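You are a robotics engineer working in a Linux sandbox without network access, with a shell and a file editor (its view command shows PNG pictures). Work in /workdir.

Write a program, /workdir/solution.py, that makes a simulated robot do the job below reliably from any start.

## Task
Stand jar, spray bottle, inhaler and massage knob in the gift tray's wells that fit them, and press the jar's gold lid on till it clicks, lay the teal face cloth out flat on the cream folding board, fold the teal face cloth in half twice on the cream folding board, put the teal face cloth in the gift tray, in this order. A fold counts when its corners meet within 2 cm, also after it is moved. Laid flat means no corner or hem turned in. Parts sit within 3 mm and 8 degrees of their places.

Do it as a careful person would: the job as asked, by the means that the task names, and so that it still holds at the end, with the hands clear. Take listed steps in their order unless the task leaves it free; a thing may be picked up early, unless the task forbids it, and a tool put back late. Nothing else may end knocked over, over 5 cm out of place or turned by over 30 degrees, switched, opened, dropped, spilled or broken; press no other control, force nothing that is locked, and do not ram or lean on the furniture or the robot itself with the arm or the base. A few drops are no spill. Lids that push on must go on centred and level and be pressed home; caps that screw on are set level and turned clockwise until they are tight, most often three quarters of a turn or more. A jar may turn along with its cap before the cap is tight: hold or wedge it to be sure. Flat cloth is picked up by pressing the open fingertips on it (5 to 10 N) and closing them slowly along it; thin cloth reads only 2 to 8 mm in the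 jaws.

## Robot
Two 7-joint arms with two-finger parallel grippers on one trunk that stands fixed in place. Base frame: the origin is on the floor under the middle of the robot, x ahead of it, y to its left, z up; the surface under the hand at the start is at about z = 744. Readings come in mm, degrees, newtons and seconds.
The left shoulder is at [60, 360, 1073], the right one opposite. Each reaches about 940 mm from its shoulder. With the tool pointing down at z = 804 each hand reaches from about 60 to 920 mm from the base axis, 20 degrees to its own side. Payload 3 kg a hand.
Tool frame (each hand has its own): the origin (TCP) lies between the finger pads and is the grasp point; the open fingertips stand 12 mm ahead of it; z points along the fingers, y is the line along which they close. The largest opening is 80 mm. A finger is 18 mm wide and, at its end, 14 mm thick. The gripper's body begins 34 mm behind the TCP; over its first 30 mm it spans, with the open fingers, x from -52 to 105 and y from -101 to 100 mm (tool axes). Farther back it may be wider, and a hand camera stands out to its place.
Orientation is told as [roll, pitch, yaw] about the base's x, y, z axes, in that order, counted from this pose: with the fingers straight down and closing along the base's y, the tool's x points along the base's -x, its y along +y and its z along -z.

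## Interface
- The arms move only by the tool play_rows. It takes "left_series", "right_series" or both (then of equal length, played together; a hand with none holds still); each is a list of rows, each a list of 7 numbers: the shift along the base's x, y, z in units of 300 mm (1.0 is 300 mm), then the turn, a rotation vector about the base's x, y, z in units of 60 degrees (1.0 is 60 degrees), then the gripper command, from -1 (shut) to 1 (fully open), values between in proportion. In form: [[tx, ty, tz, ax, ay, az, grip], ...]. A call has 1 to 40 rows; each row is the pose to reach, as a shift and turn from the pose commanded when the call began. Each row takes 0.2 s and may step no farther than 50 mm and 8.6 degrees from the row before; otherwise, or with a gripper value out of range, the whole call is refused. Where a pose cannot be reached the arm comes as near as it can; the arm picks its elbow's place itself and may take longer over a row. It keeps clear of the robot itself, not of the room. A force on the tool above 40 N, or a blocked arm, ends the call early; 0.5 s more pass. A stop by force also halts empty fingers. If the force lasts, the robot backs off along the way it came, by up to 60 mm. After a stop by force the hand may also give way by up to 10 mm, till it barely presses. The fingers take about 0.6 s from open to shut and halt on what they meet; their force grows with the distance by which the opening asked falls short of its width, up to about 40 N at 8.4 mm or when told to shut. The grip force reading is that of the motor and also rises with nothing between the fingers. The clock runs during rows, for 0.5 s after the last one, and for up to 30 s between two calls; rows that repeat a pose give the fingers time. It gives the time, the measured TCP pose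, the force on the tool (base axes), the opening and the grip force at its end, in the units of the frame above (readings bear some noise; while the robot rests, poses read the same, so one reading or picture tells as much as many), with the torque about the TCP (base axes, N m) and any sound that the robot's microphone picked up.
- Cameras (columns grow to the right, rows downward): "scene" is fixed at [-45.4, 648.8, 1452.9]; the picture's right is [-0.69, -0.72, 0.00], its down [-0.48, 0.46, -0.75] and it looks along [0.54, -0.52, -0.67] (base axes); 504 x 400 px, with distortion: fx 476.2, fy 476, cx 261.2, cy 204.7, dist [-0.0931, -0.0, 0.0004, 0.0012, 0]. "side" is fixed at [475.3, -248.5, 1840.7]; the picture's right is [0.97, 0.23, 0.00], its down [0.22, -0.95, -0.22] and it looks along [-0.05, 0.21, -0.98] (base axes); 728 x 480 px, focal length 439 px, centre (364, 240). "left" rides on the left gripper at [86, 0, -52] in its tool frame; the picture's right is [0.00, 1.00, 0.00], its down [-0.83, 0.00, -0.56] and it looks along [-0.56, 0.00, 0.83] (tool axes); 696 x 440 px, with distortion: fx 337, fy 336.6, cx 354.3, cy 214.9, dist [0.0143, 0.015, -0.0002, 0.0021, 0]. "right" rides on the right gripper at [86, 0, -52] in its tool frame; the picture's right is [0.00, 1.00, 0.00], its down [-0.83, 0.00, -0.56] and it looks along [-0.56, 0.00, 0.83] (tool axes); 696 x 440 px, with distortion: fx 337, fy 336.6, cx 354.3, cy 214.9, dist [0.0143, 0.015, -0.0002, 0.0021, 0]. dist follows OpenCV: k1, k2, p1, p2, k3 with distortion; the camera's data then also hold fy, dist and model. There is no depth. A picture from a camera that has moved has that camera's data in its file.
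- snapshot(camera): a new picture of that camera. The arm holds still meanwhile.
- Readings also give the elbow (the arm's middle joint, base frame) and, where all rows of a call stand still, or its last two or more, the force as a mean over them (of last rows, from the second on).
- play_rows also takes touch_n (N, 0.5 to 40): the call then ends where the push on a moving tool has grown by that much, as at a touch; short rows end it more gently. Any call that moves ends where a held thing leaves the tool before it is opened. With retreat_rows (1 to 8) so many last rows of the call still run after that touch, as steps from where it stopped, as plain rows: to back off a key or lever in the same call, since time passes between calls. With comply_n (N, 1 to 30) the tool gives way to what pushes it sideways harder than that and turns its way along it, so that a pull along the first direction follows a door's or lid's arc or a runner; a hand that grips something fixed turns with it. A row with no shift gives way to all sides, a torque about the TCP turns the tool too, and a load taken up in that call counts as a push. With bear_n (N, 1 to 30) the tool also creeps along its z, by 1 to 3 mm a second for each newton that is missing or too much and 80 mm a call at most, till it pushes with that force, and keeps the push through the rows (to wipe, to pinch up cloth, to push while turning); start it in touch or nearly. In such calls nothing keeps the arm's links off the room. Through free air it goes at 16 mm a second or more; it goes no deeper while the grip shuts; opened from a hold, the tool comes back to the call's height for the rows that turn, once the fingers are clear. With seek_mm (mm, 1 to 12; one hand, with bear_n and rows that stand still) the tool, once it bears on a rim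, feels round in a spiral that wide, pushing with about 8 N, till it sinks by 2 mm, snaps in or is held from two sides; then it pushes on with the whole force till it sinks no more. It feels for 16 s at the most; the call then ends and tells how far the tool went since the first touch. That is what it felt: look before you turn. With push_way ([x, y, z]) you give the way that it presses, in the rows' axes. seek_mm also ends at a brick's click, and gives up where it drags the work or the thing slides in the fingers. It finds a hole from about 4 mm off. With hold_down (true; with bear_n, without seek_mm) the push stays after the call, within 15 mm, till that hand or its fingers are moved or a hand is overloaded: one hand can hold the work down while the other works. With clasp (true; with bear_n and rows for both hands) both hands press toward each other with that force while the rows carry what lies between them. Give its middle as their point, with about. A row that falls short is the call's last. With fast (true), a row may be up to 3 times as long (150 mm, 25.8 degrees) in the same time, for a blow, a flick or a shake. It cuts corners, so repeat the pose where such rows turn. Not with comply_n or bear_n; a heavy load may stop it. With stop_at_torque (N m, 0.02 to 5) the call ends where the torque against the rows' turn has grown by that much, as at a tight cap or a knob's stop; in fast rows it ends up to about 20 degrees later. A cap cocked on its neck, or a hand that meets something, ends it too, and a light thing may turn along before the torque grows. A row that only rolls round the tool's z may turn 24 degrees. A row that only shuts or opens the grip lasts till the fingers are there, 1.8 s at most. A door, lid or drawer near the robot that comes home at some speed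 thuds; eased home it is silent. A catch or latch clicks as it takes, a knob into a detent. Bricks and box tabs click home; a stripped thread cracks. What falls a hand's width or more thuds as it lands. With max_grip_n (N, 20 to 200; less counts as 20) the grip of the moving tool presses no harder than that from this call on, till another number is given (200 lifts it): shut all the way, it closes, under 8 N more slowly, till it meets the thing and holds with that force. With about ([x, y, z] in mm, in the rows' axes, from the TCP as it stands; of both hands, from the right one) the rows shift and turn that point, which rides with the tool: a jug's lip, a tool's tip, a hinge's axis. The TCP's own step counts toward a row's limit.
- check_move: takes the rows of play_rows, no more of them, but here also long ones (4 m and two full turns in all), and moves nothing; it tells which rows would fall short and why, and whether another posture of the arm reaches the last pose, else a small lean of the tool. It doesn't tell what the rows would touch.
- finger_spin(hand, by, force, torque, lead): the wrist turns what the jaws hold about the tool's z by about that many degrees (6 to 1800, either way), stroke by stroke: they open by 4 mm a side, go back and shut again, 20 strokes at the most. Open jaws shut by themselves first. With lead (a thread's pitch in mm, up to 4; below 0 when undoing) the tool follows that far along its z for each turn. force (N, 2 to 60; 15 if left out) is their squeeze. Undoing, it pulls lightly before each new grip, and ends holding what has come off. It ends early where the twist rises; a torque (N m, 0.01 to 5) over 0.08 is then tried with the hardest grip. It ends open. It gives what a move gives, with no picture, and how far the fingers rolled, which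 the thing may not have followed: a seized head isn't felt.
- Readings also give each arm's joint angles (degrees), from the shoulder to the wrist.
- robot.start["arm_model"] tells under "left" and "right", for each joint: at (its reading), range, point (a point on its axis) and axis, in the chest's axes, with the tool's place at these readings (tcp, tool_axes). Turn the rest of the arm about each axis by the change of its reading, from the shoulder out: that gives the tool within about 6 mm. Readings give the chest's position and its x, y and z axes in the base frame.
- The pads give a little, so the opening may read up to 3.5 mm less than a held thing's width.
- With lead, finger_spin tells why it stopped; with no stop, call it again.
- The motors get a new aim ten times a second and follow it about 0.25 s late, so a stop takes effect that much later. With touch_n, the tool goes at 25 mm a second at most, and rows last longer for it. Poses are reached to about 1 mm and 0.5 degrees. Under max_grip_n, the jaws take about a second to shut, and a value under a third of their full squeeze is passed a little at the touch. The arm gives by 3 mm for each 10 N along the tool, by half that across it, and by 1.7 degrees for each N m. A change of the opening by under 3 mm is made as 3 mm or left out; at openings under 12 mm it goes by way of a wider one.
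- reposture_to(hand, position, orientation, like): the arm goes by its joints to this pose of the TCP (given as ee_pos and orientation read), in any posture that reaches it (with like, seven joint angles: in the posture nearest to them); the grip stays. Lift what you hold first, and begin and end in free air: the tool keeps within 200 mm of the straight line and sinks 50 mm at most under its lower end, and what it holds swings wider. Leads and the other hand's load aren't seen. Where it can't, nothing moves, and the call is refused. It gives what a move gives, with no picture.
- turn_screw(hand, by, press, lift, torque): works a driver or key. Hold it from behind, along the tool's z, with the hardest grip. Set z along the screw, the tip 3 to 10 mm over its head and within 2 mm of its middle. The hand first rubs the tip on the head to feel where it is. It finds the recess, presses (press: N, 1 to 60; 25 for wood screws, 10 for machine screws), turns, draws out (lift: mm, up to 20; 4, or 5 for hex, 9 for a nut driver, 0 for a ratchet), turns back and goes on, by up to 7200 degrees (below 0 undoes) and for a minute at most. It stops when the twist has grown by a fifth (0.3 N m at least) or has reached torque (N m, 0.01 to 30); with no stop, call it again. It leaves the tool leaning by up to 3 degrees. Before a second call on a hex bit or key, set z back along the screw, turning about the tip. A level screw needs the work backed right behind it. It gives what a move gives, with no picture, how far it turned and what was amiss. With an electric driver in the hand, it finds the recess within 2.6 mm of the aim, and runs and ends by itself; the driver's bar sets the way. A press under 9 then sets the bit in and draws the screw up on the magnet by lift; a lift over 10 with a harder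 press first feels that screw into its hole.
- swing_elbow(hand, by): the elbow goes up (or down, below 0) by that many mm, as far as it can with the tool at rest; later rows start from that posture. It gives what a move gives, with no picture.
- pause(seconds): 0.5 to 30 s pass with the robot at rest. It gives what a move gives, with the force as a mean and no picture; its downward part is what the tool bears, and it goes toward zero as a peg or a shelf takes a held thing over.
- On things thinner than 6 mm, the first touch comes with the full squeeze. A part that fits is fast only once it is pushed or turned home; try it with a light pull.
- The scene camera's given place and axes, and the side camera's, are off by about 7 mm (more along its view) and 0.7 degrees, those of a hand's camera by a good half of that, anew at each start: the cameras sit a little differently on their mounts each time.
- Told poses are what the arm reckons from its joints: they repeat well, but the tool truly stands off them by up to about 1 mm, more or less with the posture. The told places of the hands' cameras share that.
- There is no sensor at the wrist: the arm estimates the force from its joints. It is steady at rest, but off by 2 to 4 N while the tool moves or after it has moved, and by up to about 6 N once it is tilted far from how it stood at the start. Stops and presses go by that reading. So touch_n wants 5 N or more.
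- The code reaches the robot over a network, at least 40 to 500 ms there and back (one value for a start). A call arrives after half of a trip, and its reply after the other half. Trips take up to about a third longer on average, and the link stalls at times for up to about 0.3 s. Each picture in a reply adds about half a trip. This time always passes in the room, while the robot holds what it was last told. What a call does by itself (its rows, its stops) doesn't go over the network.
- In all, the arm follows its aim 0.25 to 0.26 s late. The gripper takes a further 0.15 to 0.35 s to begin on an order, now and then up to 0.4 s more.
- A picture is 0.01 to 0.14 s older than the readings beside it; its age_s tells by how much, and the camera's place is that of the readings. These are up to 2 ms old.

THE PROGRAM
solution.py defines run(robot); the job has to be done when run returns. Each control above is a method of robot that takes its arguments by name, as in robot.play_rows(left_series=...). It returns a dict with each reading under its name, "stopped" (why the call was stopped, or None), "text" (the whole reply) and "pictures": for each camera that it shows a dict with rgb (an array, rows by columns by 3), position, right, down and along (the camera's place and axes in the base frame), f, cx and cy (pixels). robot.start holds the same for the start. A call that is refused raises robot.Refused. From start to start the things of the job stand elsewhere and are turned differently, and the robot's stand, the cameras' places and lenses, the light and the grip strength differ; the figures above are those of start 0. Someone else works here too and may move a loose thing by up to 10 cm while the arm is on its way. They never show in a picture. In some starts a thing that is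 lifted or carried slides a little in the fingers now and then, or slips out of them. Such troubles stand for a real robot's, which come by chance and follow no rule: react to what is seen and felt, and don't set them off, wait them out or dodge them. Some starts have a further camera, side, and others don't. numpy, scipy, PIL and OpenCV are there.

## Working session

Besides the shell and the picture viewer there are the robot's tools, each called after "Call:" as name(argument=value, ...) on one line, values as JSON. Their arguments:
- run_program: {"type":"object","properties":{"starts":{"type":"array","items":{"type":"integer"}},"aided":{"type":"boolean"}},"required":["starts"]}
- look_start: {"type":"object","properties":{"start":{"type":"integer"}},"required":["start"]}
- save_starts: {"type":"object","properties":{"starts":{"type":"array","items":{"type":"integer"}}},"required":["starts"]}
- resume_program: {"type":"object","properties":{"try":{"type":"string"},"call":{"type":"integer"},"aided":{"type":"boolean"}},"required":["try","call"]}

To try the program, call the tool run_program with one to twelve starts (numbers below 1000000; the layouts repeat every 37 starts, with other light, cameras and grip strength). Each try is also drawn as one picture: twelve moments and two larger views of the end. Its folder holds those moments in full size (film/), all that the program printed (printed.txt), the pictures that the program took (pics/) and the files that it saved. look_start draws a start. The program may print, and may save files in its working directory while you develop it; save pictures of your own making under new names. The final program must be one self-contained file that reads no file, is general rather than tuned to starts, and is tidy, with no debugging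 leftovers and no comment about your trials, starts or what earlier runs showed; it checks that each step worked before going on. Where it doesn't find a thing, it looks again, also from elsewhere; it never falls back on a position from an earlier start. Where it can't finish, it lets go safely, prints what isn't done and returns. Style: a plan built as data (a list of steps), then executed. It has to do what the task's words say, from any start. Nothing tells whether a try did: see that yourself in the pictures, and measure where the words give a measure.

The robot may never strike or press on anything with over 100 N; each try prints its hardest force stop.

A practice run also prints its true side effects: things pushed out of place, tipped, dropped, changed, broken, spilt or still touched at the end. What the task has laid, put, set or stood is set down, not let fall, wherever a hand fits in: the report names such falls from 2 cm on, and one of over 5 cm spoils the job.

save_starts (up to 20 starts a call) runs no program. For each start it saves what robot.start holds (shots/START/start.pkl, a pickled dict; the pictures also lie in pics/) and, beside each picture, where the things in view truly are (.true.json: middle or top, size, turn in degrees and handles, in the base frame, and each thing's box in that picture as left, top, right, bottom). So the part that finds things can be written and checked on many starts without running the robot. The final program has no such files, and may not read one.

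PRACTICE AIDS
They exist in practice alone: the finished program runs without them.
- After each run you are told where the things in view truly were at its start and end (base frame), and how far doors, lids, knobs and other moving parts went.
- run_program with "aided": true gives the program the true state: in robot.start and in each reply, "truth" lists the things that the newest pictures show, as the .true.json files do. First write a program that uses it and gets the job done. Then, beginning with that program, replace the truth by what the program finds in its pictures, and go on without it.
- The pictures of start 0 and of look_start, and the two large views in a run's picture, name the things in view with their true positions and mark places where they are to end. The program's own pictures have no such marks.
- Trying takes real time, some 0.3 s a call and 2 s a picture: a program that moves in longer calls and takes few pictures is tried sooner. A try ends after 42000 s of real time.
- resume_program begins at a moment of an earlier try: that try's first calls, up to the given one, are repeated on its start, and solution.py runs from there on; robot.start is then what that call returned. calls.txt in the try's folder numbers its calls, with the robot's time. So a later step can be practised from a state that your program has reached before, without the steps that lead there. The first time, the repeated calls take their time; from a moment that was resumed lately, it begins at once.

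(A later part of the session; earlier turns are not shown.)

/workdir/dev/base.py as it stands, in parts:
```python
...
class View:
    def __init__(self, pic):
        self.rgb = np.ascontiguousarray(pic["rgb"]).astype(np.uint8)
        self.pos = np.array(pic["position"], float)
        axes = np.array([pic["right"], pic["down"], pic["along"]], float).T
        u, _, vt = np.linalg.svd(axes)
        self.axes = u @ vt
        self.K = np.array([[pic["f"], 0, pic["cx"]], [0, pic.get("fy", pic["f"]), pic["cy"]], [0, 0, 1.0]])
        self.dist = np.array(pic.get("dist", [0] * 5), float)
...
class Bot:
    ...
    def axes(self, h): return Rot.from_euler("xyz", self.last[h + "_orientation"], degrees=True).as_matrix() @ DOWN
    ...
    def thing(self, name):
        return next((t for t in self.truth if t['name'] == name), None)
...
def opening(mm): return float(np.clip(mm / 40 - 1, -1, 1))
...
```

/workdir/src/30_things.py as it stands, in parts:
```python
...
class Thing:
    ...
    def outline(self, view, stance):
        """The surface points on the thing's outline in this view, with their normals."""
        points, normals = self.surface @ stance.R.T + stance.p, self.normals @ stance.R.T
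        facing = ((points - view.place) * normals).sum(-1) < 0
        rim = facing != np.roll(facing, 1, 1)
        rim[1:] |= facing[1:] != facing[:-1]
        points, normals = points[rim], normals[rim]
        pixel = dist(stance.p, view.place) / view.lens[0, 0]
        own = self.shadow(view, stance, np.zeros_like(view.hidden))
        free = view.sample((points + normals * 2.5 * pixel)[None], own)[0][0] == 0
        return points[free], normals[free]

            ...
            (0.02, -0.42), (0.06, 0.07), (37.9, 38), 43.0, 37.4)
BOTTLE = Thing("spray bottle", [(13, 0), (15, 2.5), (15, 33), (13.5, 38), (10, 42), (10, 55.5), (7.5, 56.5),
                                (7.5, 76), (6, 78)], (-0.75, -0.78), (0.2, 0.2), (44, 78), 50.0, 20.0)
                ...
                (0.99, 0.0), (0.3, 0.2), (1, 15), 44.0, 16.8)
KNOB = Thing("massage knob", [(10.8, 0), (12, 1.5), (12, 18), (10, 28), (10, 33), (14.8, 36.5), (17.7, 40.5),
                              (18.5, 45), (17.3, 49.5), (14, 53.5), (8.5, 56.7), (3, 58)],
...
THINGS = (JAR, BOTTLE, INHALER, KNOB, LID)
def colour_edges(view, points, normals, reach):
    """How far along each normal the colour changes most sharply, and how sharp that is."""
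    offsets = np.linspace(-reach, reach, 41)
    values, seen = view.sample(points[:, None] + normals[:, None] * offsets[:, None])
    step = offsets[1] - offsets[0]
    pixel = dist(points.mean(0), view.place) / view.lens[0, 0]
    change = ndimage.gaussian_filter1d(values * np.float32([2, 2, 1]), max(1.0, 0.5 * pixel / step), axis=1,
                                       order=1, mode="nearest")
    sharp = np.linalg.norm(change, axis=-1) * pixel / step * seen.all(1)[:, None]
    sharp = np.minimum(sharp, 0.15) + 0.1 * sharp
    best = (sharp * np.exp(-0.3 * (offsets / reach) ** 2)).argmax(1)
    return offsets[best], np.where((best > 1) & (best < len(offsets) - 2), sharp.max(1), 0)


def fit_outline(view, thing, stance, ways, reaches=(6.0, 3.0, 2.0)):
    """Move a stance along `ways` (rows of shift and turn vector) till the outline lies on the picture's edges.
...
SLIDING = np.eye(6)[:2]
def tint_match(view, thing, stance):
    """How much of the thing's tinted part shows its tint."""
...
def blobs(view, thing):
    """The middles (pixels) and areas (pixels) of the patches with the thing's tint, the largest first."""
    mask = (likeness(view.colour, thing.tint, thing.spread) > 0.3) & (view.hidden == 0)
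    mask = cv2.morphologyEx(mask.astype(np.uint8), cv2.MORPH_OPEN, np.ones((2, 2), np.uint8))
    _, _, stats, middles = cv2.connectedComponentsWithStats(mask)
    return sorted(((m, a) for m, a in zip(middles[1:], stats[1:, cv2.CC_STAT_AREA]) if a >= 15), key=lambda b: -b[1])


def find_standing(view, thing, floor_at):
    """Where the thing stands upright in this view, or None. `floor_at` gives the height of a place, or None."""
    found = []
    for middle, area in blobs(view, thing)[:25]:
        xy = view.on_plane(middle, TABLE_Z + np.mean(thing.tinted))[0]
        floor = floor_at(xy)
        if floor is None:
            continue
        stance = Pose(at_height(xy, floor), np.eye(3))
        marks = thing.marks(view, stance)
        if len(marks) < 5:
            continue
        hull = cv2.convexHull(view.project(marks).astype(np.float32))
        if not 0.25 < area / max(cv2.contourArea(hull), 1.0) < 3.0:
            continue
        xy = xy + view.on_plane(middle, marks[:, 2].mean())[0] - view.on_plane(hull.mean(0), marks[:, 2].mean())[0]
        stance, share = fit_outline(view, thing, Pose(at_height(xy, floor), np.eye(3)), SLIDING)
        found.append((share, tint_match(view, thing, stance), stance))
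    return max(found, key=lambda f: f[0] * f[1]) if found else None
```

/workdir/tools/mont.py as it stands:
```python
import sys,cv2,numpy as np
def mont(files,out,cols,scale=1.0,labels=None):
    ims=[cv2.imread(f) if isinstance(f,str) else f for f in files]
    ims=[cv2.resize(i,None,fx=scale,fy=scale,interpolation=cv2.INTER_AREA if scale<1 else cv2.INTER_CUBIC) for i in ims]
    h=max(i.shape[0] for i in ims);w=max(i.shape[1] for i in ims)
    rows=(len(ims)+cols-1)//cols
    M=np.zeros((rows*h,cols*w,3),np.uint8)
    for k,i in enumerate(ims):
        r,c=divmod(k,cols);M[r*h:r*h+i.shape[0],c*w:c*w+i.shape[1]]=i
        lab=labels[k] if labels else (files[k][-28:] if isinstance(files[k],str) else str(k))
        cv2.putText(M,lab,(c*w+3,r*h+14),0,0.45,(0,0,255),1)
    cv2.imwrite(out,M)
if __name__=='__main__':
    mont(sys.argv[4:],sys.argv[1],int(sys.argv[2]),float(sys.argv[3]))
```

View /workdir/scratch/m1.png

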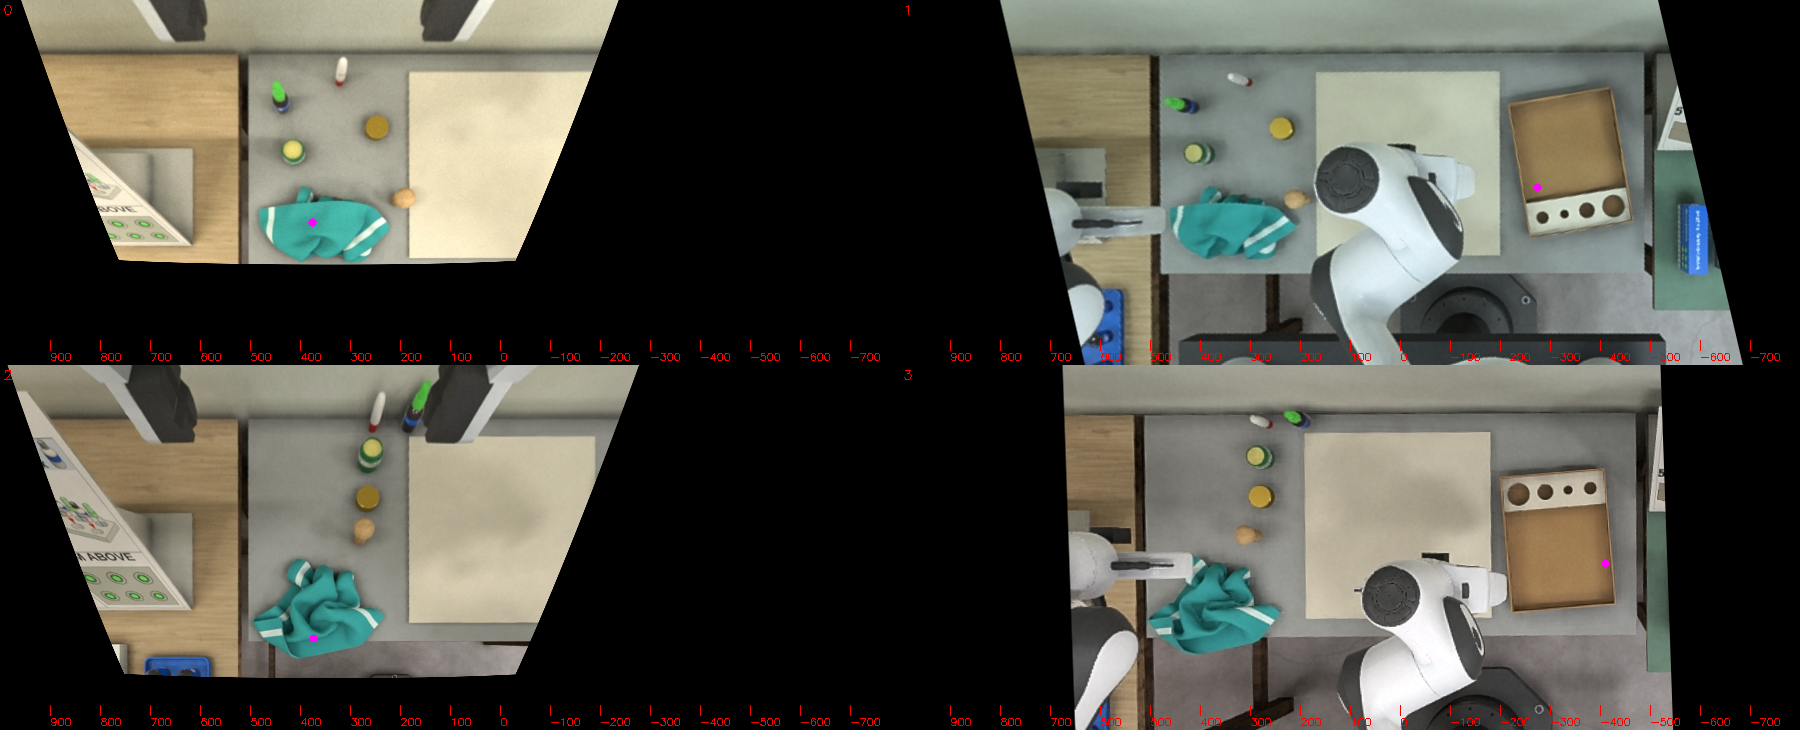

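```bash
cd /workdir; cat > src/10_head.py <<'E'
"""Pack a gift tray: four things into their wells, the lid onto the jar, and a face cloth
that is spread on the folding board, folded twice and laid into the tray's compartment.

Lengths are in mm, angles in degrees, all in the robot's base frame.
"""
import itertools
import math
from collections import namedtuple

import cv2
import numpy as np
from scipy import ndimage
from scipy.optimize import least_squares
from scipy.spatial.transform import Rotation

HANDS = ("left", "right")
OTHER = {"left": "right", "right": "left"}
UP = np.array([0.0, 0.0, 1.0])

# Measures of the workplace, from the board's middle.
TABLE_Z = 740.0
BOARD_Z = 744.0
BOARD_HALF = 183.0
EDGE_BLOOM = 1.7                            # the bright board looks this much wider
TABLE_LOW, TABLE_HIGH = np.array([-220.0, -475.0]), np.array([220.0, 505.0])
WALL_X = 228.0
KEEP_OUT = (((-170, 605), (230, 1100), 1010), ((-450, 530), (-210, 1100), 830),
            ((15, -1000), (230, -495), 1010), ((-230, -1000), (15, -530), 830))

# Measures of the tray, in its own frame: x along the row of wells, y toward that row.
TRAY_HALF = np.array([103.0, 134.0])
TRAY_WALL = 4.0
TRAY_FLOOR_Z, INSERT_Z, RIM_Z = 744.0, 760.2, 770.0
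INSERT_FROM = 65.0
COMPARTMENT = np.array([0.0, -33.0])
WELLS = {"jar": (-69.8, 98.2, 22.5), "spray bottle": (-16.9, 98.2, 15.8),
         "inhaler": (28.1, 98.2, 9.2), "massage knob": (72.1, 98.2, 12.7)}

# Measures of the robot; those of a hand are in its tool frame.
SHOULDER = {"left": np.array([60.0, 360.0, 1073.0]), "right": np.array([60.0, -360.0, 1073.0])}
CAMERA_SPOT = np.array([86.0, 0.0, -52.0])
CAMERA_TILT = 34.0
PAD_SPOT = np.array([0.3, 44.8, 1.4])       # the middle of what the camera sees of an open finger's pad
FINGERTIP = 12.0

Pose = namedtuple("Pose", "p R")            # a place and axes (columns)


class Trouble(Exception):
    """A step cannot be completed."""


# ---------------------------------------------------------------- geometry

def unit(v):
    v = np.asarray(v, float)
    return v / max(np.linalg.norm(v), 1e-9)


def dist(a, b):
    return float(np.linalg.norm(np.subtract(a, b)))


def at_height(xy, z):
    xy = np.asarray(xy, float)[..., :2]
    return np.concatenate([xy, np.full(xy.shape[:-1] + (1,), float(z))], -1)


def heading(v):
    return math.degrees(math.atan2(v[1], v[0]))


def direction(angle):
    return np.array([math.cos(math.radians(angle)), math.sin(math.radians(angle))])


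def across(v):
    return np.array([-v[1], v[0]])


def spin(angle):
    return np.column_stack([direction(angle), direction(angle + 90)])


def wrap(angle, period=360.0):
    return (angle + period / 2) % period - period / 2


def ring(n):
    a = np.arange(n) * 2 * math.pi / n
    return np.column_stack([np.cos(a), np.sin(a)])


def disc(radius):
    return cv2.getStructuringElement(cv2.MORPH_ELLIPSE, (2 * int(radius) + 1,) * 2)


def turn(axis, angle):
    return Rotation.from_rotvec(unit(axis) * math.radians(angle)).as_matrix()


def tool(yaw=0.0, pitch=0.0, roll=0.0):
    """The tool's axes for an orientation; a negative pitch points the fingers ahead."""
    return Rotation.from_euler("xyz", [roll, pitch, yaw], degrees=True).as_matrix() * [-1, 1, -1]


def angles_of(R):
    """Yaw, pitch and roll of the tool's axes."""
    return Rotation.from_matrix(R * [-1, 1, -1]).as_euler("xyz", degrees=True)[::-1]


def shifted(pose, by):
    return Pose(pose.p + by, pose.R)


def between(a, b, share):
    return Pose(a.p + (b.p - a.p) * share, tool(*(angles_of(a.R) * (1 - share) + angles_of(b.R) * share)))


def turn_between(a, b):
    return math.degrees(Rotation.from_matrix(b.R @ a.R.T).magnitude())


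def relative(frame, pose):
    return Pose((pose.p - frame.p) @ frame.R, frame.R.T @ pose.R)


def absolute(frame, pose):
    return Pose(frame.p + frame.R @ pose.p, frame.R @ pose.R)


def upright(p):
    return Pose(np.asarray(p, float), np.eye(3))
E
cat > src/20_view.py <<'E'


# ---------------------------------------------------------------- pictures

def colour_of(rgb):
    """Per pixel the logarithms of red to green, of blue to green and of the brightness."""
    r, g, b = np.moveaxis(np.log(rgb.astype(np.float32) + 8), -1, 0)
    return np.stack([r - g, b - g, (r + g + b) / 3], -1)


def likeness(colour, tint, spread):
    """1 where a colour has this tint, falling to 0 away from it."""
    return np.exp(-0.5 * (((colour[..., :2] - np.float32(tint)) / np.float32(spread)) ** 2).sum(-1))


class View:
    """A picture of a hand's camera. Once that is calibrated, colours are told against the board's cream."""

    def __init__(self, picture, hand_pose, opening):
        self.rgb = np.ascontiguousarray(picture["rgb"], np.uint8)
        self.colour = cv2.GaussianBlur(colour_of(self.rgb), (0, 0), 0.7)
        self.hand = hand_pose
        u, _, vt = np.linalg.svd(np.array([picture[k] for k in ("right", "down", "along")], float).T)
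        self.told = Pose(np.array(picture["position"], float), u @ vt)
        self.place, self.axes = self.told
        self.lens = np.array([[picture["f"], 0, picture["cx"]],
                              [0, picture.get("fy", picture["f"]), picture["cy"]], [0, 0, 1.0]])
        self.distortion = np.array(picture.get("dist", [0] * 5), float)
        self.opening = opening
        self.hide_fingers(6.0)

    def correct(self, offset, mount):
        """Correct the told camera by an offset in the base frame and a shift and turn in its own axes."""
        self.place = self.told.p - offset + self.told.R @ mount[:3]
        self.axes = self.told.R @ Rotation.from_rotvec(np.radians(mount[3:])).as_matrix()

    def tool_point(self, point):
        return self.hand.p + point @ self.hand.R.T

    def project(self, points):
        points = np.asarray(points, float)
        c = (points.reshape(-1, 3) - self.place) @ self.axes
        x, y = np.clip(c[:, :2] / np.maximum(c[:, 2:], 0.01), -1.6, 1.6).T
        k1, k2, p1, p2, k3 = self.distortion
        r2 = x * x + y * y
        gain = 1 + r2 * (k1 + r2 * (k2 + r2 * k3))
        u = x * gain + 2 * p1 * x * y + p2 * (r2 + 2 * x * x)
        v = y * gain + p1 * (r2 + 2 * y * y) + 2 * p2 * x * y
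        pixels = np.column_stack([u, v]) * np.diag(self.lens)[:2] + self.lens[:2, 2]
        return pixels.reshape(points.shape[:-1] + (2,))

    def on_plane(self, pixels, z):
        """Where the rays through these pixels meet the height z."""
        flat = cv2.undistortPoints(np.asarray(pixels, float).reshape(-1, 1, 2), self.lens, self.distortion)
        rays = np.column_stack([flat.reshape(-1, 2), np.ones(len(flat))]) @ self.axes.T
        return self.place[:2] + rays[:, :2] * ((z - self.place[2]) / np.minimum(rays[:, 2:], -1e-3))

    def pixel_size(self, point):
        return dist(point, self.place) / self.lens[0, 0]

    def sample(self, points, image=None):
        """The colours at a 2-D array of points, and where these are in plain sight."""
        pixels = self.project(points).astype(np.float32)
        u, v = pixels[..., 0], pixels[..., 1]
        values = cv2.remap(self.colour if image is None else image, u, v, cv2.INTER_LINEAR)
        hidden = cv2.remap(self.hidden, u, v, cv2.INTER_NEAREST, borderMode=cv2.BORDER_CONSTANT, borderValue=1)
        return values, hidden == 0

    def hide_fingers(self, margin):
        self.hidden = np.ones(self.rgb.shape[:2], np.uint8)
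        self.hidden[2:-2, 2:-2] = 0
        sections = ((-margin, FINGERTIP + margin), (14 + margin, FINGERTIP + margin), (-margin, -30), (32, -30))
        for side in (-1, 1):
            corners = np.array([[x, side * (self.opening / 2 + y), z] for x in (-9 - margin, 9 + margin) for y, z in sections])
            hull = cv2.convexHull(np.round(self.project(self.tool_point(corners))).astype(np.int32))
            cv2.fillConvexPoly(self.hidden, hull, 1)


class Plan:
    """A view redrawn from above at one height: rows run along x, columns along y."""

    def __init__(self, view, low, high, z, step=1.0):
        self.low, self.step = np.array(low, float), step
        self.grid = np.stack(np.meshgrid(np.arange(low[0], high[0], step), np.arange(low[1], high[1], step),
                                         indexing="ij"), -1)
        self.colour, self.seen = view.sample(at_height(self.grid, z))

    def cell(self, xy):
        return (np.asarray(xy, float) - self.low) / self.step

    def place(self, cell):
        return self.low + np.asarray(cell, float) * self.step

    def read(self, image, xy):
        return ndimage.map_coordinates(image, np.moveaxis(self.cell(xy), -1, 0), order=1, mode="constant")


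def find_edges(view, points, outward, reach, least):
    """From each point look along `outward` for the steepest fall in brightness.

    Returns the pixels of these edges and which of the points have a clear one.
    """
    offsets = np.linspace(-reach, reach, 49)
    values, seen = view.sample(points[:, None] + outward[:, None] * offsets[:, None], view.rgb.astype(np.float32))
    level = values.mean(-1)
    fall = -ndimage.gaussian_filter1d(level, 1.5, axis=1, order=1, mode="nearest")
    fall[~ndimage.minimum_filter1d(seen, 11, axis=1)] = 0
    best = np.clip(fall.argmax(1), 1, len(offsets) - 2)
    rows = np.arange(len(points))
    before, peak, after = (fall[rows, best + k] for k in (-1, 0, 1))
    fine = np.clip(0.5 * (before - after) / np.minimum(before - 2 * peak + after, -1e-6), -1, 1)
    offset = (best + fine) * (offsets[1] - offsets[0]) - reach
    inner, outer = level[rows, np.maximum(best - 5, 0)], level[rows, np.minimum(best + 5, len(offsets) - 1)]
    clear = (before > 0) & (after > 0) & (inner - outer > least * inner) & (np.abs(offset) < 0.9 * reach)
    return view.project(points + outward * offset[:, None]), clear


# ---------------------------------------------------------------- the board and the cameras' mounts

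def find_board(views):
    """The middle of the bright square, roughly, or None."""
    step, total = 3.0, 0.0
    half = round(BOARD_HALF / step)
    for view in views:
        plan = Plan(view, (100, -600), (1150, 950), BOARD_Z, step)
        clear = ndimage.minimum_filter(plan.seen, 7)
        sides = []
        for axis in (0, 1):
            rise = np.where(clear, ndimage.gaussian_filter1d(plan.colour[..., 2], 1.5, axis=axis, order=1), 0)
            line = ndimage.uniform_filter1d(rise.clip(-0.04, 0.04), 2 * half, axis=1 - axis) / 0.04
            sides += [np.roll(line, half, axis), -np.roll(line, -half, axis)]
        total = np.maximum(total, np.array(sides))
    score = total.sum(0) + 2 * total.min(0)
    best = np.unravel_index(score.argmax(), score.shape)
    return plan.place(best) if score[best] > 2.0 else None


def board_edges(view, board, reach):
    """Pixels on the board's rim, and the outward direction (degrees from the board's x) of their side."""
    angles = np.repeat([0, 90, 180, 270], 30)
    normals = np.array([direction(board[2] + a) for a in angles])
    along = np.tile(np.linspace(-0.94, 0.94, 30), 4)[:, None] * (normals @ spin(-90))
    points = at_height(board[:2] + BOARD_HALF * (normals + along), BOARD_Z)
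    pixels, clear = find_edges(view, points, at_height(normals, 0), reach, 0.08)
    clear &= (normals @ (view.place[:2] - board[:2])) < BOARD_HALF + 20      # no side face in sight
    return pixels[clear], angles[clear]


def find_pads(views):
    """The middles (pixels) of the open fingers' dark pads, which stay put from picture to picture, or None."""
    level = np.median([view.colour[..., 2] for view in views], 0).astype(np.float32)
    found = []
    for side in (-1, 1):
        u, v = np.round(views[0].project(views[0].tool_point(PAD_SPOT * (1, side, 1)))).astype(int)
        left, top = max(u - 90, 0), v - 100
        window = level[top:v + 100, left:u + 90]
        smooth = cv2.blur(window, (25, 25))
        seed = np.unravel_index(smooth.argmin(), smooth.shape)
        dark = window < (smooth[seed] + np.percentile(window, 60)) / 2
        labels = ndimage.label(cv2.morphologyEx(dark.astype(np.uint8), cv2.MORPH_OPEN, disc(4)))[0]
        rows, columns = np.nonzero((labels == labels[seed]) & (labels > 0))
        if not 2500 < len(rows) < 9000:
            return None
        found.append([left + columns.mean(), top + rows.mean()])
    return np.array(found)


class Camera:
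    """A hand camera's mount and colour cast, fitted to its pictures of the board and of its own fingers."""

    def __init__(self, views, middle):
        self.offset = np.median([view.told.p - view.tool_point(CAMERA_SPOT) for view in views], 0)
        pads = find_pads(views)
        expected = np.array([0, 0, 0, 0, 0, 0, *middle, 0, EDGE_BLOOM])
        doubt = np.array([3, 3, 6, 0.35, 0.35, 0.35, 20, 20, 0.5, 0.4])

        def misfit(values, edges):
            parts = [(values - expected) / doubt]
            for view, (pixels, angles) in zip(views, edges):
                view.correct(self.offset, values[:6])
                if len(pixels):
                    a = np.radians(values[8] + angles)
                    x, y = (view.on_plane(pixels, BOARD_Z) - values[6:8]).T
                    parts.append(x * np.cos(a) + y * np.sin(a) - BOARD_HALF - values[9])
                if pads is not None:
                    parts.append((view.project(view.tool_point(PAD_SPOT * [[1, -1, 1], [1, 1, 1]])) - pads).ravel() / 1.5)
            return np.concatenate(parts)

        values = expected
        for reach in (20.0, 8.0):
            edges = [board_edges(view, values[6:9], reach) for view in views]
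            values = least_squares(misfit, values, args=(edges,), loss="soft_l1", f_scale=reach / 8, max_nfev=20).x
            left_over = np.abs(misfit(values, edges))
        self.mount, self.board = values[:6], values[6:8]
        self.fits = pads is not None and len(left_over) > 100 and np.median(left_over) < 0.8
        samples = [view.sample(at_height(self.board + 110 * ring(24), BOARD_Z)[None]) for view in views]
        self.cream = np.median(np.vstack([values[seen] for values, seen in samples]), 0)

    def adopt(self, view):
        view.correct(self.offset, self.mount)
        view.colour -= self.cream
        view.hide_fingers(2.5)
        return view


# ---------------------------------------------------------------- the tray

WOOD = (0.19, -0.26), (0.07, 0.09)


class Tray(namedtuple("Tray", "middle yaw")):
    def point(self, xy):
        return self.middle + np.asarray(xy, float)[..., :2] @ spin(self.yaw).T

    def local(self, xy):
        return (np.asarray(xy, float)[..., :2] - self.middle) @ spin(self.yaw)

    def well(self, name):
        return at_height(self.point(WELLS[name]), TRAY_FLOOR_Z)


def sight_tray(view, low, high):
    """The tray, roughly, by its brown compartment and rim around the pale insert, or None."""
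    step = 4.0
    plan = Plan(view, low - 60, high + 60, INSERT_Z, step)
    on_table = ((plan.grid > low - 10) & (plan.grid < high + 10)).all(-1)
    brown = np.where(plan.seen, 2.0 * (likeness(plan.colour, *WOOD) > 0.2) * on_table - 1, 0).astype(np.float32)
    offsets = np.stack(np.meshgrid(*[np.arange(-48, 49) * step] * 2, indexing="ij"), -1)
    best = (0.45, None)
    for yaw in np.arange(-180, 180, 4.0):
        x, y = np.moveaxis(offsets @ spin(yaw), -1, 0)
        beyond = np.maximum(np.abs(x) - TRAY_HALF[0], np.abs(y) - TRAY_HALF[1])
        insert = (y > INSERT_FROM) & (beyond < -6)
        for u, v, radius in WELLS.values():
            insert &= np.hypot(x - u, y - v) > radius
        pattern = (1.0 * ((y < INSERT_FROM - 4) & (beyond < 0)) - 3.0 * insert
                   - 1.0 * ((beyond > 4) & (beyond < 24))).astype(np.float32)
        score = cv2.filter2D(brown, -1, pattern / np.abs(pattern).sum(), borderType=cv2.BORDER_CONSTANT)
        if score.max() > best[0]:
            best = score.max(), Tray(plan.place(np.unravel_index(score.argmax(), score.shape)), yaw)
    return best[1]


def fit_wells(view, tray, names):
    """Fit the tray to the rims of these empty wells, the first of them above all. None if that one isn't seen."""
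    wells = np.repeat([WELLS[name] for name in names], 36, 0)
    outward = np.tile(ring(36), (len(names), 1))
    weight = np.where(np.arange(len(wells)) < 36, 1.0, 0.5)
    for reach in (9.0, 5.0, 3.0):
        rims = at_height(tray.point(wells) + outward * wells[:, 2:], INSERT_Z)
        pixels, clear = find_edges(view, rims, at_height(-outward, 0), reach, 0.1)
        if clear.sum() < 12:
            return None
        rims, start = view.on_plane(pixels, INSERT_Z), tray

        def moved(change):
            turned = Tray(start.middle, start.yaw + change[2])
            return Tray(start.middle + change[:2] + start.point(wells[0]) - turned.point(wells[0]), turned.yaw)

        def gaps(change):
            return np.linalg.norm(rims - moved(change).point(wells), axis=1) - wells[:, 2]

        change = least_squares(lambda c: np.append((gaps(c) * weight)[clear], c[2] * 0.3), np.zeros(3),
                               loss="cauchy", f_scale=reach / 6, max_nfev=15).x
        tray, hits = moved(change), clear & (np.abs(gaps(change)) < 0.4 + view.pixel_size(tray.well(names[0])))
    return tray if hits[:36].sum() >= 18 else None
E
python3 - <<'E'
s=open('/workdir/src/30_things.py').read()
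i=s.index('def find_standing')
s=s[:i]+'''def confirm(view, thing, stance, ways=SLIDING, reaches=(6.0, 3.0, 2.0)):
    """The stance fitted to the picture if the thing is there, with how well it matches; else None."""
    stance, share = fit_outline(view, thing, stance, ways, reaches)
    tinted = tint_match(view, thing, stance)
    return (share * tinted, stance) if share > 0.7 and tinted > 0.35 else None


def find_standing(view, thing, floor_at):
    """Where the thing stands upright in this view, or None. `floor_at` gives the height of a place, or None."""
    found = []
    for middle, area in blobs(view, thing)[:25]:
        xy = view.on_plane(middle, TABLE_Z + np.mean(thing.tinted))[0]
        floor = floor_at(xy)
        marks = [] if floor is None else thing.marks(view, upright([*xy, floor]))
        if len(marks) < 5:
            continue
        hull = cv2.convexHull(view.project(marks).astype(np.float32))
        if 0.25 < area / max(cv2.contourArea(hull), 1.0) < 3.0:
            height = marks[:, 2].mean()
            xy = xy + view.on_plane(middle, height)[0] - view.on_plane(hull.mean(0), height)[0]
            found.append(confirm(view, thing, upright([*xy, floor])))
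    return max(filter(None, found), key=lambda f: f[0], default=(0, None))[1]
'''
s=s.replace("pixel = dist(stance.p, view.place) / view.lens[0, 0]","pixel = view.pixel_size(stance.p)").replace("pixel = dist(points.mean(0), view.place) / view.lens[0, 0]","pixel = view.pixel_size(points.mean(0))")
open('/workdir/src/30_things.py','w').write(s)
E
cat > tools/off.py <<'E'
import sys,json,glob,os,time,re,pickle
sys.path.insert(0,'/workdir/tools')
from mont import mont
import numpy as np, cv2
np.set_printoptions(precision=2,suppress=True,linewidth=200)
import types
sol=types.ModuleType('sol'); sys.modules['sol']=sol
for f in sorted(glob.glob('/workdir/src/*.py')):
    exec(compile(open(f).read(),f,'exec'),sol.__dict__)
globals().update({k:v for k,v in sol.__dict__.items() if not k.startswith('__')})
def pic(f):
    d=json.load(open(f[:-4]+'.json')); d['rgb']=cv2.cvtColor(cv2.imread(f),cv2.COLOR_BGR2RGB); return d
def run8(d):
    m=json.load(open(d+'/meta.json')); fs=[f for f in sorted(glob.glob(d+'/pics/*.png')) if not os.path.basename(f).startswith('000')]
    out=[]
    for f,(c,tag,p,R) in zip(fs,m['tags']):
        v=View(pic(f),Pose(np.array(p),np.array(R)),80); v.f=f
        out.append((c,tag,v))
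    return out,m['T']
def bgr(i): return cv2.cvtColor(i,cv2.COLOR_RGB2BGR)
def cal8(d):
    vs,T=run8(d)
    b=find_board([v for c,tag,v in vs if tag=='survey'])
    Bs={}
    for h in HANDS:
        cam=Camera([v for c,tag,v in vs if c==h and tag in('survey','cal')],b); assert cam.fits
        Bs[h]=cam.board
        for c,tag,v in vs:
            if c==h: cam.adopt(v)
    return vs,T,Bs
NAMES=dict(zip(['green balm jar','sealed spray bottle','white inhaler stick','wooden massage knob','gold lid'],THINGS))
E
cat > scratch/t13.py <<'E'
import sys; sys.path.insert(0,'/workdir/tools')
from off import *
for d in sorted(glob.glob('runs/008*')):
    vs,T,Bs=cal8(d); B=Bs['right'][:2]; t=T['brown gift tray']; tt=Tray(np.array(t['centre'][:2]),t['yaw'])
    print(d)
    for c,tag,v in vs:
        if c=='right' and tag in('survey','wells'):
            t0=time.time(); a=sight_tray(v,B+TABLE_LOW,B+TABLE_HIGH); t0=time.time()-t0
            b=a and fit_wells(v,a,list(WELLS)); k=fit_wells(v,Tray(tt.middle+[3,-3],tt.yaw+1),['massage knob'])
            print('  ',tag,a and (a.middle-tt.middle,wrap(a.yaw-tt.yaw)),b and (b.well('jar')-tt.well('jar'),round(wrap(b.yaw-tt.yaw),1)),k and k.well('massage knob')-tt.well('massage knob'),round(t0,2))
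E
python3 scratch/t13.py | sed 's/array//g;s/np.float64//g'
```

```text
runs/008_start0
   survey (([72.77, 11.26]), (-179.0)) None [-0.26 -0.31  0.  ] 0.35
   wells (([ 0.77, -0.74]), (1.0)) (([ 1.1 , -0.36,  0.  ]), (-0.0)) [ 1.16 -0.19  0.  ] 0.27
   wells (([ 0.77, -0.74]), (1.0)) (([ 1.47, -0.26,  0.  ]), (-0.1)) None 0.4
   wells (([0.77, 3.26]), (1.0)) (([ 1.13, -0.08,  0.  ]), (-0.1)) [1.29 0.15 0.  ] 0.39
   wells (([0.77, 3.26]), (1.0)) (([0.28, 0.24, 0.  ]), (-0.1)) [ 0.58 -0.02  0.  ] 0.39
   wells (([ 0.77, -4.74]), (-3.0)) (([ 0.74, -0.31,  0.  ]), (-0.2)) [ 1.19 -0.26  0.  ] 0.39
runs/008_start1
   survey (([-78.22,   0.3 ]), (179.0)) None None 0.4
   wells (([1.78, 0.3 ]), (-1.0)) (([ 0.2 , -0.62,  0.  ]), (0.0)) [ 0.25 -0.62  0.  ] 0.4
   wells None None [-0.13 -0.34  0.  ] 0.39
   wells None None [ 0.02 -0.62  0.  ] 0.4
   wells None None [ 0.35 -0.89  0.  ] 0.4
   wells (([1.78, 0.3 ]), (-1.0)) (([ 0.14, -0.51,  0.  ]), (0.0)) [ 0.22 -0.52  0.  ] 0.39
runs/008_start11
   survey (([-0.37, -1.02]), (-1.0)) (([ 0.37, -0.9 ,  0.  ]), (0.2)) [-0.25 -1.02  0.  ] 0.37
   wells (([-0.37, -1.02]), (-1.0)) (([ 0.44, -0.93,  0.  ]), (0.4)) [-0.42 -0.65  0.  ] 0.38
   wells (([-0.37, -1.02]), (-1.0)) (([ 0.59, -0.88,  0.  ]), (0.4)) [-0.28 -0.43  0.  ] 0.37
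   wells (([-0.37, -1.02]), (-1.0)) (([ 0.47, -1.04,  0.  ]), (0.4)) [-0.41 -0.84  0.  ] 0.37
   wells (([-0.37, -1.02]), (-1.0)) (([ 0.57, -0.89,  0.  ]), (0.4)) [-0.36 -0.71  0.  ] 0.38
   wells (([-0.37,  2.98]), (3.0)) (([ 0.51, -0.91,  0.  ]), (0.3)) [-0.27 -0.56  0.  ] 0.36
runs/008_start14
   survey (([0.4 , 2.11]), (-2.0)) (([ 1.46, -0.54,  0.  ]), (-0.3)) [ 0.3  -0.81  0.  ] 0.28
   wells (([0.4 , 2.11]), (-2.0)) (([ 1.15, -0.43,  0.  ]), (-0.3)) [ 0.47 -0.65  0.  ] 0.28
   wells None None [ 0.06 -0.52  0.  ] 0.28
   wells None None [ 0.51 -0.53  0.  ] 0.27
   wells None None [ 0.19 -0.25  0.  ] 0.28
   wells (([ 0.4 , -1.89]), (2.0)) (([ 0.77, -0.29,  0.  ]), (-0.3)) [ 0.11 -0.44  0.  ] 0.28
runs/008_start26
   survey (([-76.58,  -0.85]), (-179.0)) None [ 1.66 -1.41  0.  ] 0.26
   wells (([ 3.42, -0.85]), (1.0)) (([ 0.42, -0.11,  0.  ]), (-0.0)) [ 0.29 -0.22  0.  ] 0.27
   wells None None [0.94 0.06 0.  ] 0.26
   wells None None [ 1.32 -0.28  0.  ] 0.27
   wells None None [ 0.71 -1.6   0.  ] 0.26
   wells (([-0.58, -0.85]), (1.0)) (([ 0.68, -0.14,  0.  ]), (-0.0)) [ 0.56 -0.73  0.  ] 0.26
runs/008_start28
   survey (([-70.34,  -7.98]), (-179.0)) None [ 0.62 -1.69  0.  ] 0.4
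   wells (([ 1.66, -3.98]), (1.0)) (([ 1.6 , -1.19,  0.  ]), (-0.4)) [ 0.56 -1.23  0.  ] 0.4
   wells None None [ 0.28 -1.11  0.  ] 0.4
   wells (([ 1.66, -3.98]), (1.0)) (([ 1.4, -1. ,  0. ]), (-0.4)) [ 0.31 -0.88  0.  ] 0.39
   wells None None [ 0.25 -0.84  0.  ] 0.4
   wells (([ 1.66, -3.98]), (1.0)) (([ 1.56, -1.05,  0.  ]), (-0.4)) [ 0.53 -1.12  0.  ] 0.4
runs/008_start5
   survey (([-75.46,  14.82]), (-179.0)) None None 0.39
   wells (([ 0.54, -1.18]), (1.0)) (([-0.69, -0.07,  0.  ]), (0.3)) [-0.05 -0.21  0.  ] 0.4
   wells None None [-0.48  0.19  0.  ] 0.4
   wells None None [-0.15  0.17  0.  ] 0.39
   wells None None [ 0.35 -0.12  0.  ] 0.39
   wells (([ 0.54, -1.18]), (1.0)) (([-0.77,  0.3 ,  0.  ]), (0.3)) [-0.08  0.2   0.  ] 0.39
runs/008_start8
   survey (([-74.64,   9.3 ]), (179.0)) None [1.58 0.23 0.  ] 0.39
   wells (([1.36, 1.3 ]), (-1.0)) (([0.08, 0.77, 0.  ]), (0.6)) [1.54 0.52 0.  ] 0.38
   wells None None [0.97 0.52 0.  ] 0.38
   wells None None [1.78 0.45 0.  ] 0.38
   wells None None [1.27 0.11 0.  ] 0.38
   wells (([1.36, 1.3 ]), (-1.0)) (([-0.15,  0.67,  0.  ]), (0.7)) [1.42 0.44 0.  ] 0.38
```

```bash
cd /workdir; python3 - <<'E'
s=open('src/20_view.py').read()
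i=s.index('def sight_tray'); j=s.index('def fit_wells')
s=s[:i]+'''def sight_tray(view, low, high):
    """The tray, roughly, by its brown compartment and rim around the pale insert, or None."""
    step = 4.0
    plan = Plan(view, low - 60, high + 60, INSERT_Z, step)
    on_table = ((plan.grid > low - 10) & (plan.grid < high + 10)).all(-1)
    brown = (likeness(plan.colour, *WOOD) > 0.2) & on_table & plan.seen
    if brown.sum() < 300:
        return None
    pale = (likeness(plan.colour, (0, 0), (0.06, 0.06)) > 0.3) & (plan.colour[..., 2] > np.median(plan.colour[brown, 2]) + 0.25)
    rows, columns = (slice(max(c.min() - 40, 0), c.max() + 40) for c in np.nonzero(brown))
    maps = [((2.0 * m - 1) * plan.seen)[rows, columns].astype(np.float32) for m in (brown, pale)]
    offsets = np.stack(np.meshgrid(*[np.arange(-48, 49) * step] * 2, indexing="ij"), -1)
    best = (1.0, None)
    for yaw in np.arange(-180, 180, 4.0):
        x, y = np.moveaxis(offsets @ spin(yaw), -1, 0)
        beyond = np.maximum(np.abs(x) - TRAY_HALF[0], np.abs(y) - TRAY_HALF[1])
        solid = np.all([np.hypot(x - u, y - v) > radius for u, v, radius in WELLS.values()], 0)
        insert = (y > INSERT_FROM) & (beyond < -5) & solid
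        rim = (y > INSERT_FROM) & (beyond >= -5) & (beyond < 1)
        compartment, around = (y < INSERT_FROM - 4) & (beyond < 0), (beyond > 4) & (beyond < 24)
        patterns = (0.5 * (compartment / compartment.sum() - around / around.sum() + rim / rim.sum()),
                    0.7 * insert / insert.sum())
        score = sum(cv2.filter2D(m, -1, p.astype(np.float32), borderType=cv2.BORDER_CONSTANT) for m, p in zip(maps, patterns))
        if score.max() > best[0]:
            cell = np.unravel_index(score.argmax(), score.shape)
            best = score.max(), Tray(plan.place(np.add(cell, (rows.start, columns.start))), yaw)
    return best[1]


'''+s[j:]
open('src/20_view.py','w').write(s)
E
python3 scratch/t13.py | sed 's/array//g;s/np.float64//g' | cut -c1-50,115- | awk 'NR%7<4'
cat > src/40_arms.py <<'E'


# ---------------------------------------------------------------- the arms

def box_points(x, y, z, step=12.0):
    """Points on the surface of a box."""
    grid = np.stack(np.meshgrid(*[np.linspace(a, b, math.ceil((b - a) / step) + 1) for a, b in (x, y, z)], indexing="ij"), -1)
    inner = np.zeros(grid.shape[:3], bool)
    inner[1:-1, 1:-1, 1:-1] = True
    return grid[~inner]


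HAND_BODY = np.vstack([box_points((-20, 20), (-101, 101), (-74, -34), 14), box_points((-52, -28), (-16, 16), (-90, -43)),
                       box_points((68, 108), (-16, 16), (-76, -36), 14), box_points((20, 68), (-6, 6), (-80, -62)),
                       box_points((-22, 22), (-101, 101), (-100, -99), 25),
                       *(at_height(52 * ring(12), z) for z in (-110, -150, -200))])


def hand_points(opening):
    """Points on the hand, in its tool frame."""
    finger = np.array([[x, opening / 2 + share * thickness, z] for x in (-9.5, 0, 9.5) for share in (0, 0.5, 1)
                       for z, thickness in ((FINGERTIP, 14), (4, 14), (-6, 16), (-16, 20), (-26, 25))])
    return np.vstack([finger, finger * (1, -1, 1), HAND_BODY])


def stretch(hand, pose):
    """How far the wrist lies from the shoulder."""
    arm = pose.p - 207 * pose.R[:, 2] - SHOULDER[hand]
    along = arm @ pose.R[:, 2]
    return math.hypot(along, np.linalg.norm(arm - along * pose.R[:, 2]) - 88)


def bearing(hand, xy):
    return heading(np.asarray(xy)[:2] - SHOULDER[hand][:2])


def reach_left(hand, pose):
    """How well the arm reaches this pose: above 0 it does."""
    length, twist = stretch(hand, pose), angles_of(pose.R)[0] - bearing(hand, pose.p)
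    return min(705 - length, length - 240, 115 - abs(twist))


class Arms:
    """Moves and pictures of the robot, in absolute poses. Openings are in mm."""

    def __init__(self, robot):
        self.robot, self.reading = robot, robot.start
        self.opening = {hand: 80.0 for hand in HANDS}
        self.cameras = {}

    def pose(self, hand):
        roll, pitch, yaw = self.reading[hand + "_orientation"]
        return Pose(np.array(self.reading[hand + "_ee_pos"], float), tool(yaw, pitch, roll))

    def width(self, hand):
        return self.reading[hand + "_width"]

    def force(self, hand):
        return np.array(self.reading[hand + "_ft_force"], float)

    def look(self, hand):
        view = View(self.robot.snapshot(camera=hand)["pictures"][hand], self.pose(hand), self.width(hand))
        return self.cameras[hand].adopt(view) if hand in self.cameras else view

    def rows(self, hand, track):
        start = self.pose(hand)
        return [[*((pose.p - start.p) / 300).tolist(),
                 *(Rotation.from_matrix(pose.R @ start.R.T).as_rotvec(degrees=True) / 60).tolist(),
                 float(np.clip(opening / 40 - 1, -1, 1))] for pose, opening in track]

    def play(self, tracks, **options):
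        """Play, for each hand, a list of (pose, opening). Returns why it was stopped, or None."""
        count = max(map(len, tracks.values()))
        tracks = {hand: track + track[-1:] * (count - len(track)) for hand, track in tracks.items()}
        done = 0
        while done < count:
            end = min(done + 40, count)
            for hand, track in tracks.items():
                end = next((i for i in range(done + 1, end) if turn_between(self.pose(hand), track[i][0]) > 160), end)
            self.reading = self.robot.play_rows(
                **{hand + "_series": self.rows(hand, track[done:end]) for hand, track in tracks.items()}, **options)
            self.opening.update({hand: track[end - 1][1] for hand, track in tracks.items()})
            if self.reading["stopped"]:
                return self.reading["stopped"]
            if end < count and any(dist(self.pose(h).p, t[end][0].p) > 49 or turn_between(self.pose(h), t[end][0]) > 8.5
                                   for h, t in tracks.items()):
                return "fell short"
            done = end
        return None

    def move(self, paths, opening=None, step=42.0, ease=True, **options):
        """Move each hand through its list of poses, all hands in step. Returns why it was stopped, or None."""
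        paths = {hand: [self.pose(hand), *path] for hand, path in paths.items()}
        count = max(map(len, paths.values()))
        paths = {hand: path + path[-1:] * (count - len(path)) for hand, path in paths.items()}
        lengths = np.max([[max(dist(a.p, b.p) / step, turn_between(a, b) / 7.0, 1e-4) for a, b in zip(path, path[1:])]
                          for path in paths.values()], 0)
        marks = np.concatenate([[0], lengths.cumsum()])
        halts = [0] + [i for i in range(1, count - 1) if ease and any(
            unit(path[i].p - path[i - 1].p) @ unit(path[i + 1].p - path[i].p) < 0.5 for path in paths.values())] + [count - 1]
        times = []
        for a, b in zip(marks[halts], marks[halts[1:]]):
            paces = np.array([0.5, *[1.0] * max(math.ceil(b - a - 0.9), 0), 0.4]) if ease and b - a > 0.5 \
                else np.ones(math.ceil(b - a))
            times += list(a + (b - a) * paces.cumsum() / paces.sum())
        places = np.interp(times, marks, np.arange(count))
        legs = np.minimum(places.astype(int), count - 2)
        return self.play({hand: [(between(path[i], path[i + 1], place - i), self.opening[hand] if opening is None else opening)
                                 for i, place in zip(legs, places)] for hand, path in paths.items()}, **options)

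    def go(self, hand, *path, **options):
        return self.move({hand: path}, **options)

    def grip(self, hand, opening, **options):
        self.play({hand: [(self.pose(hand), opening)]}, **options)

    def can_follow(self, hand, *path):
        reply = self.robot.check_move(**{hand + "_series": self.rows(hand, [(pose, self.opening[hand]) for pose in path])})
        return not reply.get(hand + " hand would fall short")
E
grep -n -i -A6 "check_move" runs/00*/log.txt runs/00*/printed.txt runs/00*/calls.txt | head -30
```

```text
runs/008_start0
   survey (([ 0.77, -0.74]), (1.0)) (([-0.02, -0.2
   wells (([ 0.77, -0.74]), (1.0)) (([ 1.1 , -0.36
   wells (([ 0.77, -4.74]), (-3.0)) (([ 0.74, -0.3
runs/008_start1
   survey (([1.78, 0.3 ]), (-1.0)) (([ 0.46, -0.57
   wells (([1.78, 0.3 ]), (-1.0)) (([ 0.2 , -0.62,
   wells (([1.78, 0.3 ]), (-1.0)) (([ 0.14, -0.51,
runs/008_start11
   survey (([-0.37, -1.02]), (-1.0)) (([ 0.37, -0.
   wells (([-0.37, -1.02]), (-1.0)) (([ 0.44, -0.9
   wells (([-0.37,  2.98]), (3.0)) (([ 0.51, -0.91
runs/008_start14
   survey (([ 4.4 , -1.89]), (2.0)) (([ 1.4 , -0.5
   wells (([4.4 , 2.11]), (-2.0)) (([ 1.11, -0.42,
   wells (([ 4.4 , -1.89]), (2.0)) (([ 0.75, -0.3 
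runs/008_start26
   survey (([ 3.42, -0.85]), (1.0)) (([ 1.37, -1.1
   wells (([ 3.42, -0.85]), (1.0)) (([ 0.42, -0.11
   wells (([ 3.42, -0.85]), (1.0)) (([ 0.73, -0.14
runs/008_start28
   survey (([1.66, 0.02]), (-3.0)) (([ 1.55, -1.19
   wells (([ 1.66, -3.98]), (1.0)) (([ 1.6 , -1.19
   wells (([ 5.66, -3.98]), (1.0)) (([ 1.56, -1.05
runs/008_start5
   survey (([ 4.54, -1.18]), (1.0)) (([ 1.32, -0.4
   wells (([ 0.54, -1.18]), (1.0)) (([-0.69, -0.07
   wells (([ 4.54, -1.18]), (1.0)) (([-0.79,  0.31
runs/008_start8
   survey (([5.36, 1.3 ]), (-1.0)) (([0.26, 0.57, 
   wells (([1.36, 1.3 ]), (-1.0)) (([0.08, 0.77, 0
   wells (([5.36, 1.3 ]), (-1.0)) (([-0.16,  0.68,
runs/004_start0/calls.txt:6:6 7.0 s check_move
```

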